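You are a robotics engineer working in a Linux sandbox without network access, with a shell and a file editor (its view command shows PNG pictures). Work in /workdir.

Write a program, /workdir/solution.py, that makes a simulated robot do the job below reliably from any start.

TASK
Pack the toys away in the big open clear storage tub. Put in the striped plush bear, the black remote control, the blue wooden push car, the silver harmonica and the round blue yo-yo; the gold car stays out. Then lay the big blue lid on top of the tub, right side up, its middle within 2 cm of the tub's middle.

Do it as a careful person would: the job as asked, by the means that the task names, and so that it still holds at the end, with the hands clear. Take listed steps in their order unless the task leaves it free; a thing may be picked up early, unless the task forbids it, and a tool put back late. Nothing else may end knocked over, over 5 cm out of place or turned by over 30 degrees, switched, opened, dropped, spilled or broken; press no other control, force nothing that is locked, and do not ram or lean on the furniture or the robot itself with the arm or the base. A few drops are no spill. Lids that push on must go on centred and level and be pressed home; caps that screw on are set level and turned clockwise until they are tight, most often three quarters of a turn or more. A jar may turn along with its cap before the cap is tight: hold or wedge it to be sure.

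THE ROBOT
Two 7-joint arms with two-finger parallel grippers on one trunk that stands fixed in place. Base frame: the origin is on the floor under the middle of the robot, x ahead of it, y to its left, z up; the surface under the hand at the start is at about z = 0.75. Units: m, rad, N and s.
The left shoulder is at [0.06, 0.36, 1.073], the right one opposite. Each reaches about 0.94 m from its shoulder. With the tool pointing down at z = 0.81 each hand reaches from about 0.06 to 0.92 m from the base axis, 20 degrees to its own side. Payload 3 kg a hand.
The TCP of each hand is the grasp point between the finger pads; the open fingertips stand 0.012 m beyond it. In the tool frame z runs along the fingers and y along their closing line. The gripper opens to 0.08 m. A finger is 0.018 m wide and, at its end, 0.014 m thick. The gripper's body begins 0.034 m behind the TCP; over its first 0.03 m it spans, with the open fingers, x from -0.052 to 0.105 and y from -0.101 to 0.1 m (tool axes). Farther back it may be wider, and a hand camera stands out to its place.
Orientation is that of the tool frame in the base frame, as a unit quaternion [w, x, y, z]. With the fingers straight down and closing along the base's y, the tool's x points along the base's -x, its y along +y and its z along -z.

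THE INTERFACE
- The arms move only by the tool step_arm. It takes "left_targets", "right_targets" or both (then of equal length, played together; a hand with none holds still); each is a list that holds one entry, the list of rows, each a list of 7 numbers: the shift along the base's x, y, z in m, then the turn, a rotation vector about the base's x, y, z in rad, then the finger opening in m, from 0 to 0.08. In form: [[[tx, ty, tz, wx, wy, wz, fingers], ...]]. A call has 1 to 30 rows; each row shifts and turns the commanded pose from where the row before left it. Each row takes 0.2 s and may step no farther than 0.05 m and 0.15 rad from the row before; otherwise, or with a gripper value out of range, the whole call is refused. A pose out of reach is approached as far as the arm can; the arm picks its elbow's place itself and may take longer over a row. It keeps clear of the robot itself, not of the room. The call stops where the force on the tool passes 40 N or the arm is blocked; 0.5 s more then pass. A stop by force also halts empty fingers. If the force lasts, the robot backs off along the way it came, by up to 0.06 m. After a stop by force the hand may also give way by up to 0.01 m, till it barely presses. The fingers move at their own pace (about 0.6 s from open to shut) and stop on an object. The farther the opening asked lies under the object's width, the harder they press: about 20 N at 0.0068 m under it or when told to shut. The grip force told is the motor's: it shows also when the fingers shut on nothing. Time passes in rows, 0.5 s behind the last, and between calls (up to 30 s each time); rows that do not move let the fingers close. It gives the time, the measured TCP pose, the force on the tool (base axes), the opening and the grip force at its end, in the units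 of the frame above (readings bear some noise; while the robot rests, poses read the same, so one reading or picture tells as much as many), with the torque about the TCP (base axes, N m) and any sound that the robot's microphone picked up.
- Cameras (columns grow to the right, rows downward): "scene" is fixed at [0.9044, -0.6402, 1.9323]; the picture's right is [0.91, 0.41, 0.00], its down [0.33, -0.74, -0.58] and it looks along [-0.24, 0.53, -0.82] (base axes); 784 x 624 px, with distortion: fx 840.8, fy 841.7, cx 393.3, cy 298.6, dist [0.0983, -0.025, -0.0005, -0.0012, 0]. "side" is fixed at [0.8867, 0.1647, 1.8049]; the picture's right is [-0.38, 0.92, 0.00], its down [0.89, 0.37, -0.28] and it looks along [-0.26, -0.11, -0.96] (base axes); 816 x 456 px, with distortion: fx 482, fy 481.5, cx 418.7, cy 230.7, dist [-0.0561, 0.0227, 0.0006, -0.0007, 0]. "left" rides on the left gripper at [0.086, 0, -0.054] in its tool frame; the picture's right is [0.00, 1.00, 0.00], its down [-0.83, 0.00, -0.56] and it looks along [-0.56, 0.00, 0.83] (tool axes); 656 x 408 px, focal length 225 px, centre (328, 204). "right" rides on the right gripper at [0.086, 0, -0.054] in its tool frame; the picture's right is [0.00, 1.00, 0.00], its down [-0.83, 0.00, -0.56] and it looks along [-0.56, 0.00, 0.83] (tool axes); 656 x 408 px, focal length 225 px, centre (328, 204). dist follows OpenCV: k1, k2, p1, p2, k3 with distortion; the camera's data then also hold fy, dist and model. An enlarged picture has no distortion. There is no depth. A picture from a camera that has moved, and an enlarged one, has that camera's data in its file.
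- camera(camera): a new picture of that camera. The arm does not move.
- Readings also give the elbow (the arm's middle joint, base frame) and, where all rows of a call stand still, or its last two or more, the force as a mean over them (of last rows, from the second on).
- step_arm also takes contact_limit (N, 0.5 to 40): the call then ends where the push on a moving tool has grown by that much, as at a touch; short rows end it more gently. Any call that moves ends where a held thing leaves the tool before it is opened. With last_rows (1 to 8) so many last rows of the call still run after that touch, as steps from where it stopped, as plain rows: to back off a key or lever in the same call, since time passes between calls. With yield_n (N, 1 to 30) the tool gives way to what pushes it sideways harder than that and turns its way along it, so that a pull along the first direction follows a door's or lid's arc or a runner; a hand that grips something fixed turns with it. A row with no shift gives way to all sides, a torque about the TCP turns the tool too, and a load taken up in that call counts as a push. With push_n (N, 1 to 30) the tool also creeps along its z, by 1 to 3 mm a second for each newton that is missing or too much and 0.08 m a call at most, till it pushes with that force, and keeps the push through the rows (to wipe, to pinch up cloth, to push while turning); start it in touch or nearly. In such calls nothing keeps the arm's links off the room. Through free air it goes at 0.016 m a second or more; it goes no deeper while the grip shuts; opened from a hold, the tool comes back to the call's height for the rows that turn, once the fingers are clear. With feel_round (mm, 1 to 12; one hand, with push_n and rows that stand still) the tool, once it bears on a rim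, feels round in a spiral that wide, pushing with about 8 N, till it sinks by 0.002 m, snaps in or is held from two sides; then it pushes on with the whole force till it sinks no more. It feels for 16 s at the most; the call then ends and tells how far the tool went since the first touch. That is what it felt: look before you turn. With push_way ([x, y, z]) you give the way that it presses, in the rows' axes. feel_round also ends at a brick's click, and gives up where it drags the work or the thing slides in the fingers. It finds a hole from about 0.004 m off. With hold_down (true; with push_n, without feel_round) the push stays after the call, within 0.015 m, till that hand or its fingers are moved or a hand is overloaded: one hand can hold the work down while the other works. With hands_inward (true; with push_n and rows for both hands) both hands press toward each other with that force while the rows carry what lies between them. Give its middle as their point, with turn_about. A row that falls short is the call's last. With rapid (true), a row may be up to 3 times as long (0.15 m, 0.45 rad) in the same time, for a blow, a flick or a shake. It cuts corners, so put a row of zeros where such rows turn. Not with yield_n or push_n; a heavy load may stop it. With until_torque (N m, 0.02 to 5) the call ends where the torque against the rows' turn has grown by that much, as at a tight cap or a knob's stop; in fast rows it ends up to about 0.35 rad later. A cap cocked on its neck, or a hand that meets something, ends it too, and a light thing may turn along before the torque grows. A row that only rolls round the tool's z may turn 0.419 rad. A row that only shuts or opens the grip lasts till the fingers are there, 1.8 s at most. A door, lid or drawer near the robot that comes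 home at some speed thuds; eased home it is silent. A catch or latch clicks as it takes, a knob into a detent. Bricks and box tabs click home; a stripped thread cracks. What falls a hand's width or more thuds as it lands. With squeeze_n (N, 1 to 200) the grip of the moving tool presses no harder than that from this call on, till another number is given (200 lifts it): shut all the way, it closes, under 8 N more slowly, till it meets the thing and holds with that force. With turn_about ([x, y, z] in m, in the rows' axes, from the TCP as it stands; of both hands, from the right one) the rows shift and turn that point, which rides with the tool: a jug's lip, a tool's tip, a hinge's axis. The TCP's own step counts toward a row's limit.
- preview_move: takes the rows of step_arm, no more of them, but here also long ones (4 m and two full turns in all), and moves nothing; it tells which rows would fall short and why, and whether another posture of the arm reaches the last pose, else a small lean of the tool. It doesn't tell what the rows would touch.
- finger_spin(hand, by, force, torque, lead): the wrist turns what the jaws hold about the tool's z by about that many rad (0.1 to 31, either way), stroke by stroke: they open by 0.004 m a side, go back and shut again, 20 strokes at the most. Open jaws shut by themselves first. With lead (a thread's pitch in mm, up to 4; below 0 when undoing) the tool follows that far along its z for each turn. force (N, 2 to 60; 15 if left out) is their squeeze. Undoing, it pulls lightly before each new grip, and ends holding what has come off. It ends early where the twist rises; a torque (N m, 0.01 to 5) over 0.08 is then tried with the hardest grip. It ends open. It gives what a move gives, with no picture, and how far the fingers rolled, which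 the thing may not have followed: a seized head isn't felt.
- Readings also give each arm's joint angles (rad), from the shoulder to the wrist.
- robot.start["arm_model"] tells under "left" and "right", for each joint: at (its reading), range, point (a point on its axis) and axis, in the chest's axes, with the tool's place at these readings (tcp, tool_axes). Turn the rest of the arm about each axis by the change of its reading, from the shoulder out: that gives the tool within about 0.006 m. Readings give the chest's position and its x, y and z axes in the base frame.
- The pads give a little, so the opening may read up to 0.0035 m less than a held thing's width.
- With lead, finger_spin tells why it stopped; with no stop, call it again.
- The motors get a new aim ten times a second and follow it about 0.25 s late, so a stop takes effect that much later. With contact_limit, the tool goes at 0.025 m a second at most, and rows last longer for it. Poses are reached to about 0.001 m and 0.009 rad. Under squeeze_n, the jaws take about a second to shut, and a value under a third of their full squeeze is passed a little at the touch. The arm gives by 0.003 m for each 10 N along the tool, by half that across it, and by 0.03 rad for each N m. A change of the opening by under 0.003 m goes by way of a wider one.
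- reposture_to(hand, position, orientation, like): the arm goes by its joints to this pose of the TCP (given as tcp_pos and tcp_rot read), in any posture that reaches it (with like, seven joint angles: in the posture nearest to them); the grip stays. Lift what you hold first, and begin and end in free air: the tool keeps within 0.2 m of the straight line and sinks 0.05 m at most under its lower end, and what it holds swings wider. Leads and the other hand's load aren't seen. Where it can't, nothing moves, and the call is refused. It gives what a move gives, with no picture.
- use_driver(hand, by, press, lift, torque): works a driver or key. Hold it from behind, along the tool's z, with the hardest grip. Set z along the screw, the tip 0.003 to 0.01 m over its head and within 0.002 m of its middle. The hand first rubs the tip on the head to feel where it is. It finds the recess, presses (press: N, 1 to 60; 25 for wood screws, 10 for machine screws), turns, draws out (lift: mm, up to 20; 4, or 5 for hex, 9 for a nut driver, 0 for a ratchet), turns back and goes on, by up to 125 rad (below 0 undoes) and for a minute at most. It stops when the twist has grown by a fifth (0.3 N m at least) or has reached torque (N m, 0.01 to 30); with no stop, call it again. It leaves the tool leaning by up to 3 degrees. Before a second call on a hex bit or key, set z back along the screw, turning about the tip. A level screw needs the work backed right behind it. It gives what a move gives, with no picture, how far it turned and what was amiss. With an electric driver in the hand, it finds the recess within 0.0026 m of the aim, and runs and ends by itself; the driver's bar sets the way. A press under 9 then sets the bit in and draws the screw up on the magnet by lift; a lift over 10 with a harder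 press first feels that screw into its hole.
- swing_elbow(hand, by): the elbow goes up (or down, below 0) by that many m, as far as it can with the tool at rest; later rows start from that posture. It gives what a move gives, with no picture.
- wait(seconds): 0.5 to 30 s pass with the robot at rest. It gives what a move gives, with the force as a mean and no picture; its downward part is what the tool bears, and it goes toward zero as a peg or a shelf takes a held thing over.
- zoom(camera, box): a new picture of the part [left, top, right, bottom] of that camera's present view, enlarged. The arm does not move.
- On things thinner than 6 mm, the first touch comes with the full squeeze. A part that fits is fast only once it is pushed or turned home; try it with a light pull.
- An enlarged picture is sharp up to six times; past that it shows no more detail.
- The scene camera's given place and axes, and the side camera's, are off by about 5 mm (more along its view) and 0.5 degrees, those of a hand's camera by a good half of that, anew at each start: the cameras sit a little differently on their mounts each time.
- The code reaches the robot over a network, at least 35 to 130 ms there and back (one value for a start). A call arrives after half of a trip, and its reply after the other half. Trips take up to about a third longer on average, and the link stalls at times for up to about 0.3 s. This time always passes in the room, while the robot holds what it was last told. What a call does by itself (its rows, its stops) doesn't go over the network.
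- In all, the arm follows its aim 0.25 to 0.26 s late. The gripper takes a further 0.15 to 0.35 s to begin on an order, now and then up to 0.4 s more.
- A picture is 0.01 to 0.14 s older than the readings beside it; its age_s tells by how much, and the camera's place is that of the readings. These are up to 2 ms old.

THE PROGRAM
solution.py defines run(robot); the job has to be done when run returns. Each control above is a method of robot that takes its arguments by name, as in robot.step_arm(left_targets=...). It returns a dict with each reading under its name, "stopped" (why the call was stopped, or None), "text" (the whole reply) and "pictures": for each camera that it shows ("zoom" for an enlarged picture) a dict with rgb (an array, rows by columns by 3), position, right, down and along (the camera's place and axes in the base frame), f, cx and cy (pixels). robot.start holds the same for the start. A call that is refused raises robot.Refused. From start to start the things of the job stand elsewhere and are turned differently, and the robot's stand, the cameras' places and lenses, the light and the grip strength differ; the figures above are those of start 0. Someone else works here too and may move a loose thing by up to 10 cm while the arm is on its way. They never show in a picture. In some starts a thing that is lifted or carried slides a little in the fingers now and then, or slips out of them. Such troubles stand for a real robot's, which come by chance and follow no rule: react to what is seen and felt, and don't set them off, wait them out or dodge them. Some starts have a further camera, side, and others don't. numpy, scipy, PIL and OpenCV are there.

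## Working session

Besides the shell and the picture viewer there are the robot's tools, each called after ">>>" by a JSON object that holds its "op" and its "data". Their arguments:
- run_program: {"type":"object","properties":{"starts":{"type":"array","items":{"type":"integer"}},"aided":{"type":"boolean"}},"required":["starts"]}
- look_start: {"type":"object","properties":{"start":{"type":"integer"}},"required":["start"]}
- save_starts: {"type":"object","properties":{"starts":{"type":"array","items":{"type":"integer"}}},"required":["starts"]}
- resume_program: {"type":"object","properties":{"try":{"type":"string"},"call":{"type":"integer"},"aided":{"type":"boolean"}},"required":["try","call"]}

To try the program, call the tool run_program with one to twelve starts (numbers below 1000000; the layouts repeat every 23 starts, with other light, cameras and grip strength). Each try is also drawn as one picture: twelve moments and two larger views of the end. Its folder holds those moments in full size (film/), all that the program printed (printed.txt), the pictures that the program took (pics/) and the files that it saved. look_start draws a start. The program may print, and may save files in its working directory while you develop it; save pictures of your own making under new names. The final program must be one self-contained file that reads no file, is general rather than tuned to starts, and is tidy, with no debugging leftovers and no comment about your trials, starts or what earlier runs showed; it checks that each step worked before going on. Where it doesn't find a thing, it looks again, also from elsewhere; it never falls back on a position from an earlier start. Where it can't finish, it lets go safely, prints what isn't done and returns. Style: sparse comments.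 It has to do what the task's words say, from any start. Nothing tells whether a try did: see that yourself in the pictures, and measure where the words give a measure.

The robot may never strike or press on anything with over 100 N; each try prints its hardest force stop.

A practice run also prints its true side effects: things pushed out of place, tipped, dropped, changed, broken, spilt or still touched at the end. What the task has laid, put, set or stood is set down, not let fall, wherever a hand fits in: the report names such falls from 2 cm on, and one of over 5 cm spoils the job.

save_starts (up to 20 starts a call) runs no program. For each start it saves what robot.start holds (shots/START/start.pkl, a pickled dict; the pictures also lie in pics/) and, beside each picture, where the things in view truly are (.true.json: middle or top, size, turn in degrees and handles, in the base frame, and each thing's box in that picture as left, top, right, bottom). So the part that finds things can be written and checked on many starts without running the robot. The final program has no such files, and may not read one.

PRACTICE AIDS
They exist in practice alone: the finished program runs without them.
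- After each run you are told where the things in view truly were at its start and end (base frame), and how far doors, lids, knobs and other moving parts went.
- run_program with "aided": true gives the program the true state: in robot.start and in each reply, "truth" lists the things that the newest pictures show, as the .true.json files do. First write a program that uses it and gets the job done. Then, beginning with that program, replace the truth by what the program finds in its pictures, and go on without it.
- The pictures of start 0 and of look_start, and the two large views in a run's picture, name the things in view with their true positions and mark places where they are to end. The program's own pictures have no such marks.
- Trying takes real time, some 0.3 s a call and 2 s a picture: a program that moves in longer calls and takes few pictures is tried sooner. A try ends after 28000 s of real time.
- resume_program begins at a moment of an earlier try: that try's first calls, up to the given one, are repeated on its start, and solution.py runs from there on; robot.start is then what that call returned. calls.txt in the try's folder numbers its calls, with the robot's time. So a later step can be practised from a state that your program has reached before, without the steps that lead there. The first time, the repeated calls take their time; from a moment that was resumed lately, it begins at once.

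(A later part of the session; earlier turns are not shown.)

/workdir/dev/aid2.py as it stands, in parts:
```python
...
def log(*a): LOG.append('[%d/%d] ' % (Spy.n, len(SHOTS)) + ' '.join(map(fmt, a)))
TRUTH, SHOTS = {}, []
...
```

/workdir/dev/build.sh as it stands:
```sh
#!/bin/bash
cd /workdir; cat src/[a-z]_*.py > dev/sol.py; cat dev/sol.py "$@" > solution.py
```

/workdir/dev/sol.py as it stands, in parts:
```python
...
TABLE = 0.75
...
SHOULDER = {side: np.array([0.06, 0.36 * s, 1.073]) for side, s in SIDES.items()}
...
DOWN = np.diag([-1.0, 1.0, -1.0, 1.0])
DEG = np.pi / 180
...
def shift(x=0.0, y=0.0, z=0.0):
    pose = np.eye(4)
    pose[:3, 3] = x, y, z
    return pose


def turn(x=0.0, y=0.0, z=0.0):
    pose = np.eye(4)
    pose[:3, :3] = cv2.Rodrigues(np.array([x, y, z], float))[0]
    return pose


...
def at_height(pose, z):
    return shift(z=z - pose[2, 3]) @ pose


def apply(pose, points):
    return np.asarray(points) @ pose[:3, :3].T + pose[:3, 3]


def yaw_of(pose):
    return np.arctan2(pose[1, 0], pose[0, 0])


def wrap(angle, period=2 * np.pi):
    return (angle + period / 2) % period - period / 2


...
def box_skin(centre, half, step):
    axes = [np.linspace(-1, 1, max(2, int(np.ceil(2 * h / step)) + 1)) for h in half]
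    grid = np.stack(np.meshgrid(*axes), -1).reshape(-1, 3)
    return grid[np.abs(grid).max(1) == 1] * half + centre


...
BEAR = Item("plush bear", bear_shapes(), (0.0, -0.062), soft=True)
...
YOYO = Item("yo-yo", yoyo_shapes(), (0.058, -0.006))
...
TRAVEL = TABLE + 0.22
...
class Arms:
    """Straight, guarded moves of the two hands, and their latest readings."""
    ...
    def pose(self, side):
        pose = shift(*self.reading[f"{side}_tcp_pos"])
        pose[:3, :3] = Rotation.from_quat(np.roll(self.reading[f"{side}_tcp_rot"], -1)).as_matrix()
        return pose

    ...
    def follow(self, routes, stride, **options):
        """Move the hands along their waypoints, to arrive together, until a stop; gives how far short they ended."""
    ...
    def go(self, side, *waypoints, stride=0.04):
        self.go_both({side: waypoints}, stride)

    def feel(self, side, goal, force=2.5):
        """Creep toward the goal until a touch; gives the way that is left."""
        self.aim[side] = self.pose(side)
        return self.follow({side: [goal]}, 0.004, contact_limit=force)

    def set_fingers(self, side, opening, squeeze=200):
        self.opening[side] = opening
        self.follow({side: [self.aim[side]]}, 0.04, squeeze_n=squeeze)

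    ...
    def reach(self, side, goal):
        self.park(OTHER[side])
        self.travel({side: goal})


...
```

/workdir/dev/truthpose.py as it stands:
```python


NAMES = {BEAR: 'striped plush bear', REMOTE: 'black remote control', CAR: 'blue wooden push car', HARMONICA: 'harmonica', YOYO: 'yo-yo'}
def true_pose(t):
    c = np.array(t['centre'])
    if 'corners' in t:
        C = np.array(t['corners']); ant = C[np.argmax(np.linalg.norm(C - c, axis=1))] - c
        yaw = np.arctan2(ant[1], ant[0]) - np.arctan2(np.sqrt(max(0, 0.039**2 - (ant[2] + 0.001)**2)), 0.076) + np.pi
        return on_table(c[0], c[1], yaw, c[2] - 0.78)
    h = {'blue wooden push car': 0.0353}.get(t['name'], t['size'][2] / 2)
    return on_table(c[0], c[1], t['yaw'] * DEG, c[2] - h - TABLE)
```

```bash
cd /workdir && cp dev/v4.py solution.py; grep -h -v " moved \[.*tilt [0-9N]*o*n*e*$" runs/062_*/log.txt | cut -c1-200; grep -h RES runs/062_*/log.txt | sed 's/  */ /g'
```

```text
[5/0]   feel left 0.013
[12/0]   feel left 0.013
[19/0]   feel left 0.013
[26/0]   feel left 0.013
[33/0]   feel left 0.013
[40/0]   feel left 0.013
[48/0]   feel left 0.012
[55/0]   feel left 0.009
[62/0]   feel left 0.009
[69/0]   feel left 0.009
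[76/0]   feel left 0.009
[83/0]   feel left 0.009
[91/0]   feel left 0.003
[105/0]   feel left 0.004
[112/0]   feel left 0.007
[119/0]   feel left 0.019
[126/0]   feel left 0.003
[130/0] cpu 0.646
[5/0]   feel left 0.003
[49/0]   feel left 0.012
[56/0]   feel left 0.012
[63/0]   feel left 0.012
[70/0]   feel left 0.012
[77/0]   feel left 0.012
[84/0]   feel left 0.012
[92/0]   feel left 0.012
[99/0]   feel left 0.012
[106/0]   feel left 0.012
[112/0]    STOP stopped in row 2 (left hand): the force on the tool passed its limit at 40 N (the readings are from after the stop); the commanded pose is now the measured one
[112/0] HALT stopped in row 2 (left hand): the force on the tool passed its limit at 40 N (the readings are from 
[116/0]   feel left 0.012
[123/0]   feel left 0.012
[127/0] cpu 0.626
[8/0] RES harmonica (0 20 90 3) left 0.013 miss 0.000 0.001 dz 0.000 dt 3.300 F [0.1, -1.4, 3.4] move [-0.028 0.021 0. ] moved [-0.027 0.02 0. ] yaw -1.000 tilt 0
[15/0] RES harmonica (0 20 -90 2) left 0.013 miss 0.000 0.002 dz -0.000 dt 3.400 F [-0.7, 1.5, 2.7] move [ 0.028 -0.021 0. ] moved [ 0.023 -0.018 0. ] yaw 0.000 tilt 0
[22/0] RES harmonica (0 20 0 3) left 0.013 miss 0.001 0.002 dz -0.000 dt 3.300 F [0.3, -0.8, 2.5] move [0.021 0.028 0. ] moved [0.021 0.026 0. ] yaw 0.000 tilt 0
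[29/0] RES harmonica (0 40 180 3) left 0.013 miss 0.001 0.000 dz -0.000 dt 3.400 F [0.8, 0.7, 2.1] move [-0.021 -0.028 0. ] moved [-0.02 -0.026 0. ] yaw 0.000 tilt 0
[36/0] RES harmonica (0.035 40 90 3) left 0.013 miss 0.001 0.002 dz -0.000 dt 3.300 F [1.0, -1.2, 3.3] move [-0.028 0.021 0. ] moved [-0.023 0.018 0. ] yaw 6.000 tilt 0
[43/0] RES harmonica (0.035 20 -90 5) left 0.013 miss 0.002 0.004 dz -0.000 dt 3.400 F [-0.9, 0.9, 5.0] move [ 0.03 -0.018 0. ] moved [ 0.028 -0.016 0. ] yaw 0.000 tilt 0
[51/0] RES remote control (0 20 90 3) left 0.012 miss 0.001 0.000 dz -0.000 dt 3.400 F [-0.9, -0.7, 2.0] move [0.03 0.018 0. ] moved [0.028 0.015 0.001] yaw 0.000 tilt 0
[58/0] RES remote control (0 20 -90 2) left 0.009 miss 0.000 0.002 dz 0.000 dt 3.400 F [-0.7, -0.3, 0.0] move [-0.03 -0.018 0. ] moved [-0.017 -0.009 0. ] yaw 1.000 tilt 0
[65/0] RES remote control (0 20 0 3) left 0.009 miss 0.001 0.001 dz 0.000 dt 3.300 F [0.0, 1.0, 3.2] move [ 0.018 -0.03 0. ] moved [ 0.016 -0.024 0. ] yaw 0.000 tilt 0
[72/0] RES remote control (0 40 180 3) left 0.009 miss 0.001 0.002 dz -0.000 dt 3.400 F [0.2, -0.8, 4.0] move [-0.018 0.03 0. ] moved [-0.018 0.029 0. ] yaw 0.000 tilt 0
[79/0] RES remote control (0.035 40 90 3) left 0.009 miss 0.001 0.002 dz 0.000 dt 3.300 F [0.0, -0.7, 3.8] move [0.03 0.018 0. ] moved [0.025 0.014 0. ] yaw 6.000 tilt 0
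[86/0] RES remote control (0.035 20 -90 5) left 0.009 miss 0.001 0.004 dz -0.000 dt 3.400 F [0.1, 0.3, 5.3] move [-0.028 -0.021 0. ] moved [-0.028 -0.021 0. ] yaw 0.000 tilt 0
[94/0] RES plush bear (0.000 20 90 3) left 0.003 miss 0.004 0.001 dz -0.004 dt 3.400 F [0.4, -0.9, 1.5] move [0.033 0.012 0. ] moved [ 0. -0.001 0. ] yaw -0.497 tilt None
[101/0] RES plush bear (0.000 20 -90 2) left 0.003 miss 0.001 0.001 dz -0.001 dt 3.300 F [0.6, 0.0, 0.9] move [-0.033 -0.012 0. ] moved [0. 0. 0.] yaw 0.000 tilt None
[108/0] RES plush bear (0.000 20 0 3) left 0.004 miss 0.003 0.001 dz -0.003 dt 3.300 F [-0.3, -0.2, 2.4] move [ 0.012 -0.033 0. ] moved [0.004 0. 0. ] yaw -1.894 tilt None
[115/0] RES plush bear (0.000 40 180 3) left 0.007 miss 0.026 0.002 dz -0.001 dt 1.300 F [-0.4, -0.4, 1.4] move [-0.01 0.033 0. ] moved [0. 0. 0.] yaw 0.947 tilt None
[122/0] RES plush bear (0.012 40 90 3) left 0.019 miss 0.018 0.001 dz -0.018 dt 3.400 F [0.3, 0.1, -0.7] move [0.033 0.011 0. ] moved [0. 0. 0.] yaw 0.000 tilt None
[129/0] RES plush bear (0.012 20 -90 5) left 0.003 miss 0.005 0.002 dz -0.007 dt 3.300 F [-0.5, 0.1, 3.0] move [-0.033 -0.011 0. ] moved [0. 0. 0.] yaw 0.000 tilt None
[8/0] RES plush bear (0.000 20 90 3) left 0.003 miss 0.004 0.001 dz -0.003 dt 3.400 F [0.4, -0.3, 2.3] move [0.016 0.031 0. ] moved [0. 0. 0.] yaw 0.000 tilt None
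[15/0] RES plush bear (0.000 20 -90 2) left 0.002 miss 0.001 0.001 dz -0.001 dt 3.400 F [0.0, 0.7, 1.1] move [-0.016 -0.031 0. ] moved [0. 0. 0.] yaw 0.000 tilt None
[22/0] RES plush bear (0.000 20 0 3) left 0.002 miss 0.002 0.001 dz -0.002 dt 3.400 F [-0.7, 1.1, 3.9] move [ 0.031 -0.016 0. ] moved [ 0.004 -0.001 0. ] yaw -4.034 tilt None
[29/0] RES plush bear (0.000 40 180 3) left 0.002 miss 0.002 0.001 dz -0.002 dt 3.300 F [1.0, -1.4, 3.9] move [-0.03 0.018 0. ] moved [ 0. -0.001 0. ] yaw -0.607 tilt None
[36/0] RES plush bear (0.012 40 90 3) left 0.002 miss 0.003 0.001 dz -0.003 dt 3.400 F [-0.3, -0.2, 2.1] move [0.019 0.03 0. ] moved [-0.001 0. 0. ] yaw -0.062 tilt None
[43/0] RES plush bear (0.012 20 -90 5) left 0.002 miss 0.006 0.002 dz -0.006 dt 3.400 F [0.3, 0.6, 3.3] move [-0.019 -0.03 0. ] moved [0. 0.001 0. ] yaw 1.386 tilt None
[52/0] RES push car (0.000 20 90 3) left 0.012 miss 0.001 0.001 dz -0.000 dt 3.400 F [0.4, 1.2, 3.8] move [-0.007 -0.034 0. ] moved [ 0. -0.017 0. ] yaw 2.000 tilt 0
[59/0] RES push car (0.000 20 -90 2) left 0.012 miss 0.001 0.001 dz -0.000 dt 3.400 F [-0.9, -0.1, -0.1] move [0.006 0.034 0. ] moved [0.005 0.014 0. ] yaw 0.000 tilt 0
[66/0] RES push car (0.000 20 0 3) left 0.012 miss 0.001 0.002 dz -0.000 dt 3.300 F [-0.3, -1.0, 2.6] move [-0.034 0.006 0. ] moved [-0.034 0.007 0. ] yaw 0.000 tilt 0
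[73/0] RES push car (0.000 40 180 3) left 0.012 miss 0.000 0.002 dz -0.000 dt 3.400 F [0.0, -1.0, 2.8] move [ 0.034 -0.006 0. ] moved [ 0.034 -0.007 0. ] yaw 0.000 tilt 0
[80/0] RES push car (0.012 40 90 3) left 0.012 miss 0.000 0.000 dz 0.000 dt 3.300 F [-0.2, 1.6, 2.9] move [-0.006 -0.034 0. ] moved [-0.002 -0.019 0. ] yaw 5.000 tilt 0
[87/0] RES push car (0.012 20 -90 5) left 0.012 miss 0.001 0.002 dz -0.000 dt 3.400 F [0.2, -2.3, 5.9] move [0.003 0.035 0. ] moved [0.004 0.025 0. ] yaw -4.000 tilt 0
[95/0] RES yo-yo (0.000 20 90 3) left 0.012 miss 0.001 0.001 dz 0.000 dt 3.400 F [0.0, 1.0, 3.9] move [-0.009 -0.034 0. ] moved [-0.008 -0.032 0. ] yaw 0.000 tilt 0
[102/0] RES yo-yo (0.000 20 -90 2) left 0.012 miss 0.001 0.001 dz 0.000 dt 3.400 F [0.5, -0.7, 4.0] move [0.009 0.034 0. ] moved [0.006 0.02 0. ] yaw 0.000 tilt 0
[109/0] RES yo-yo (0.000 20 0 3) left 0.012 miss 0.001 0.002 dz 0.000 dt 3.300 F [2.0, 0.2, 2.9] move [-0.034 0.009 0. ] moved [-0.032 0.008 0. ] yaw -1.000 tilt 0
[119/0] RES yo-yo (0.012 40 90 3) left 0.012 miss 0.001 0.002 dz 0.000 dt 3.400 F [0.0, 0.4, 2.3] move [-0.01 -0.034 0. ] moved [-0.007 -0.028 0. ] yaw 2.000 tilt 0
[126/0] RES yo-yo (0.012 20 -90 5) left 0.012 miss 0.001 0.004 dz 0.000 dt 3.300 F [-0.9, -2.2, 6.5] move [0.008 0.034 0. ] moved [0.008 0.032 0. ] yaw 0.000 tilt 0
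```

```bash
cd /workdir && cat > dev/e24.py <<'E'


def _run(robot):
    arms = Arms(robot)
    def tr(toy):
        robot.camera(camera=side); return dict(TRUTH[NAMES[toy]])
    for toy in (YOYO, BEAR):
        t = TRUTH.get(NAMES[toy])
        c = home = np.array(t['centre']); side = 'left' if c[1] > 0 else 'right'
        out = c[:2] - SHOULDER[side][:2]; az = np.arctan2(out[1], out[0])
        if toy is YOYO: tests = [(o, a, 4) for o in (.008, .012, .016, .019, .022) for a in (90, 135, 180)]
        else: tests = [(s * o, 0, f) for o, f in ((.03, 4), (.04, 4), (.048, 4)) for s in (1, -1)]
        for off, ang, force in tests:
          for back in (0, 1) if toy is YOYO else (0,):
            try:
                t = TRUTH[NAMES[toy]]; P = true_pose(t); c = np.array(t['centre'])
                if toy is YOYO:
                    if t['tilt'] not in (0, 180): break
                    p = c - (not back) * off * np.array([np.cos(az), np.sin(az), 0]); p[2] = TABLE + .036; pitch = 40
                    a = az - ang * DEG; move = (home - c) * (1, 1, 0) if back else .03 * np.array([np.cos(a), np.sin(a), 0])
                else:
                    p = apply(P, (off, 0, 0)); p[2] = TABLE + .055; pitch = 15
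                    move = -np.sign(off) * .06 * P[:3, 0]
                tool = shift(*p) @ turn(z=az) @ turn(y=-pitch * DEG) @ DOWN
                tips = box_skin((0, 0, .012), (.009, .014, 0), 1); low = tips[np.argmin(apply(tool, tips)[:, 2])] * (1, 0, 1)
                tool = tool @ shift(*-low)
                arms.reach(side, shift(z=.07) @ tool) if arms.aim[side][2, 3] > TABLE + .2 else arms.go(side, shift(z=.07) @ tool)
                arms.set_fingers(side, 0.0, 10)
                arms.go(side, shift(z=.02) @ tool); left = arms.feel(side, shift(z=-.012 if toy is YOYO else -.035) @ tool, 2)
                z0 = arms.pose(side)[2, 3]; c0 = arms.reading['clock']
                miss = arms.follow({side: [shift(*move) @ arms.aim[side]]}, .004, push_n=force, push_way=[0, 0, -1])
                r = arms.reading; dz = arms.pose(side)[2, 3] - z0; tl = tr(toy).get('tilt')
                arms.aim[side] = arms.pose(side); g = shift(z=.07) @ arms.aim[side]; m2 = arms.follow({side: [g]}, .015)
                t1 = tr(toy)
                if not back: log('RES', toy.name, (off, ang, force), 'left', left, 'miss', miss, 'dz', dz, 'move', move[:2], 'moved', np.subtract(t1['centre'], t['centre']), 'yaw %.0f' % (wrap(yaw_of(true_pose(t1)) - yaw_of(P)) / DEG), 'tilt', tl, t1.get('tilt'))
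            except Halt: pass
        arms.go(side, at_height(arms.aim[side], TRAVEL + .02))
E
dev/build.sh dev/truthpose.py dev/aid2.py dev/e24.py
```

```text
(no output)
```

>>> {"op": "run_program", "data": {"starts": [14], "aided": true}}

```text
start 14: the program ran to its end; ended at 435 s after 292 calls; force stops 0; side effects: toy tub was pushed out of place; picture: runs/063_start14/film.png
truly, at the start (base frame, m): striped plush bear middle [0.609, -0.271, 0.78]; clear storage tub middle [0.49, 0.182, 0.804], turned 24.0 degrees; blue wooden push car middle [0.719, 0.067, 0.785], turned 54.0 degrees; black remote control middle [0.686, -0.078, 0.765], turned 46.0 degrees; yo-yo middle [0.825, 0.265, 0.768], turned -167.0 degrees; harmonica middle [0.569, -0.079, 0.76], turned -139.0 degrees; blue tub lid middle [0.37, -0.175, 0.757], turned -90.0 degrees; battery middle [0.56, 0.435, 0.761], turned 3.0 degrees; battery middle [0.56, 0.47, 0.761], turned 0.0 degrees; white battery tray middle [0.56, 0.47, 0.757], turned -90.0 degrees; front push car wheels middle [0.741, 0.098, 0.766], turned to 0.0 degrees (shut 0.0, open 360.0); rear push car wheels middle [0.697, 0.036, 0.766], turned to 0.0 degrees (shut 0.0, open 360.0); battery middle [0.56, 0.505, 0.761], turned -3.0 degrees; kitchen scale tare button middle [0.729, 0.47, 0.769], slid to -0.0 (shut 0.0, open 0.002); left car door middle [0.72, -0.382, 0.779], turned to 0.0 degrees (shut 0.0, open 60.0)
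truly, at the end (base frame, m): striped plush bear middle [0.579, -0.257, 0.78]; clear storage tub middle [0.408, 0.138, 0.804], turned 23.0 degrees; blue wooden push car middle [0.719, 0.067, 0.785], turned 54.0 degrees; black remote control middle [0.686, -0.078, 0.765], turned 46.0 degrees; yo-yo middle [0.825, 0.264, 0.768], turned -142.0 degrees; harmonica middle [0.569, -0.079, 0.76], turned -139.0 degrees; blue tub lid middle [0.37, -0.175, 0.757], turned -90.0 degrees; rear axle middle [0.663, -0.416, 0.765], turned to 1.8 degrees (shut 0.0, open 360.0); left car door middle [0.72, -0.382, 0.779], turned to 0.0 degrees (shut 0.0, open 60.0); gold toy car middle [0.715, -0.415, 0.781], turned -89.0 degrees; right car door middle [0.721, -0.449, 0.779], turned to 0.0 degrees (shut 0.0, open 60.0); left front wheel middle [0.768, -0.378, 0.765], turned to 1.8 degrees (shut 0.0, open 360.0); orange forward key middle [0.675, -0.113, 0.767], slid to -0.0 (shut 0.0, open 0.002); sponge middle [0.55, 0.645, 0.766]; plastic cup middle [0.675, 0.67, 0.8], turned -90.0 degrees; battery middle [0.56, 0.505, 0.761], turned -3.0 degrees
truly, parts that move: front push car wheels turns from 0 (shut) to 360 (open) degrees: 0 at the start, 0 to 0 on the way, 0 at the end; rear push car wheels turns from 0 (shut) to 360 (open) degrees: 0 at the start, 0 to 0 on the way, 0 at the end; kitchen scale tare button slides from 0 (shut) to 2 (open) mm: -0 at the start, -0 to -0 on the way, -0 at the end; left car door turns from 0 (shut) to 60 (open) degrees: 0 at the start, 0 to 0 on the way, 0 at the end; rear axle turns from 0 (shut) to 360 (open) degrees: -0 at the start, -0 to 1.8 on the way, 1.8 at the end; right car door turns from 0 (shut) to 60 (open) degrees: 0 at the start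, 0 to 0 on the way, 0 at the end; surface spray bottle trigger turns from 0 (shut) to 20 (open) degrees: -0 at the start, -0 to -0 on the way, -0 at the end; left front wheel turns from 0 (shut) to 360 (open) degrees: 0 at the start, 0 to 1.8 on the way, 1.8 at the end
```

```bash
cd /workdir && cp dev/v4.py solution.py; grep -h -E "RES|STOP|HALT" runs/063_*/log.txt | sed 's/  */ /g'
```

```text
[5/0] STOP stopped in row 9 (left hand): the arm was blocked (forearm on something outside); the commanded pose is now the measured one
[9/0] RES yo-yo (0.008 90 4) left 0.030 miss 0.016 dz -0.016 move [-0.004 -0.03 ] moved [ 0. -0.001 0. ] yaw 0 tilt 3 0
[13/0] STOP stopped in row 9 (left hand): the arm was blocked (forearm on something outside); the commanded pose is now the measured one
[21/0] STOP stopped in row 9 (left hand): the arm was blocked (forearm on something outside); the commanded pose is now the measured one
[25/0] RES yo-yo (0.008 135 4) left 0.026 miss 0.011 dz -0.011 move [-0.024 -0.018] moved [0.001 0. 0. ] yaw -10 tilt 17 0
[41/0] RES yo-yo (0.008 180 4) left 0.012 miss 0.007 dz -0.007 move [-0.03 0.004] moved [0.004 0. 0. ] yaw 0 tilt 0 0
[57/0] RES yo-yo (0.012 90 4) left 0.012 miss 0.001 dz -0.000 move [-0.004 -0.03 ] moved [-0.003 -0.026 0. ] yaw 1 tilt 0 0
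[73/0] RES yo-yo (0.012 135 4) left 0.012 miss 0.001 dz 0.000 move [-0.024 -0.018] moved [-0.021 -0.017 0. ] yaw 2 tilt 2 0
[89/0] RES yo-yo (0.012 180 4) left 0.012 miss 0.008 dz -0.008 move [-0.03 0.004] moved [0.014 0.007 0. ] yaw 8 tilt 0 0
[105/0] RES yo-yo (0.016 90 4) left 0.012 miss 0.000 dz 0.000 move [-0.004 -0.03 ] moved [-0.004 -0.028 0. ] yaw 0 tilt 0 0
[121/0] RES yo-yo (0.016 135 4) left 0.012 miss 0.005 dz -0.005 move [-0.024 -0.018] moved [-0.012 -0.013 0. ] yaw 2 tilt 0 0
[137/0] RES yo-yo (0.016 180 4) left 0.012 miss 0.011 dz -0.011 move [-0.03 0.004] moved [ 0.003 -0.001 0. ] yaw -1 tilt 0 0
[153/0] RES yo-yo (0.019 90 4) left 0.012 miss 0.002 dz -0.000 move [-0.004 -0.03 ] moved [-0.003 -0.025 0. ] yaw 4 tilt 1 0
[169/0] RES yo-yo (0.019 135 4) left 0.012 miss 0.007 dz -0.007 move [-0.024 -0.018] moved [ 0.007 -0.005 0. ] yaw 5 tilt 0 0
[185/0] RES yo-yo (0.019 180 4) left 0.012 miss 0.013 dz -0.013 move [-0.03 0.004] moved [0. 0. 0.] yaw 3 tilt 0 0
[201/0] RES yo-yo (0.022 90 4) left 0.012 miss 0.002 dz -0.002 move [-0.004 -0.03 ] moved [ 0. -0.02 0. ] yaw 10 tilt 4 0
[217/0] RES yo-yo (0.022 135 4) left 0.011 miss 0.019 dz -0.019 move [-0.024 -0.018] moved [ 0.001 -0.001 0. ] yaw 0 tilt 0 0
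[233/0] RES yo-yo (0.022 180 4) left 0.011 miss 0.019 dz -0.019 move [-0.03 0.004] moved [0. 0. 0.] yaw 0 tilt 0 0
[251/0] RES plush bear (0.030 0 4) left 0.031 miss 0.003 dz -0.003 move [-0.005 -0.06 ] moved [-0.012 -0.048 0. ] yaw 2 tilt None None
[259/0] RES plush bear (-0.030 0 4) left 0.032 miss 0.003 dz -0.003 move [0.003 0.06 ] moved [0.008 0.049 0. ] yaw -10 tilt None None
[267/0] RES plush bear (0.040 0 4) left 0.027 miss 0.004 dz -0.004 move [-0.013 -0.058] moved [-0.022 -0.048 0. ] yaw -4 tilt None None
[275/0] RES plush bear (-0.040 0 4) left 0.029 miss 0.004 dz -0.004 move [0.018 0.057] moved [0.016 0.054 0. ] yaw -0 tilt None None
[283/0] RES plush bear (0.048 0 4) left 0.024 miss 0.006 dz -0.006 move [-0.018 -0.057] moved [-0.033 -0.05 0. ] yaw -4 tilt None None
[291/0] RES plush bear (-0.048 0 4) left 0.023 miss 0.005 dz -0.005 move [0.022 0.056] moved [0.013 0.057 0. ] yaw 3 tilt None None
```

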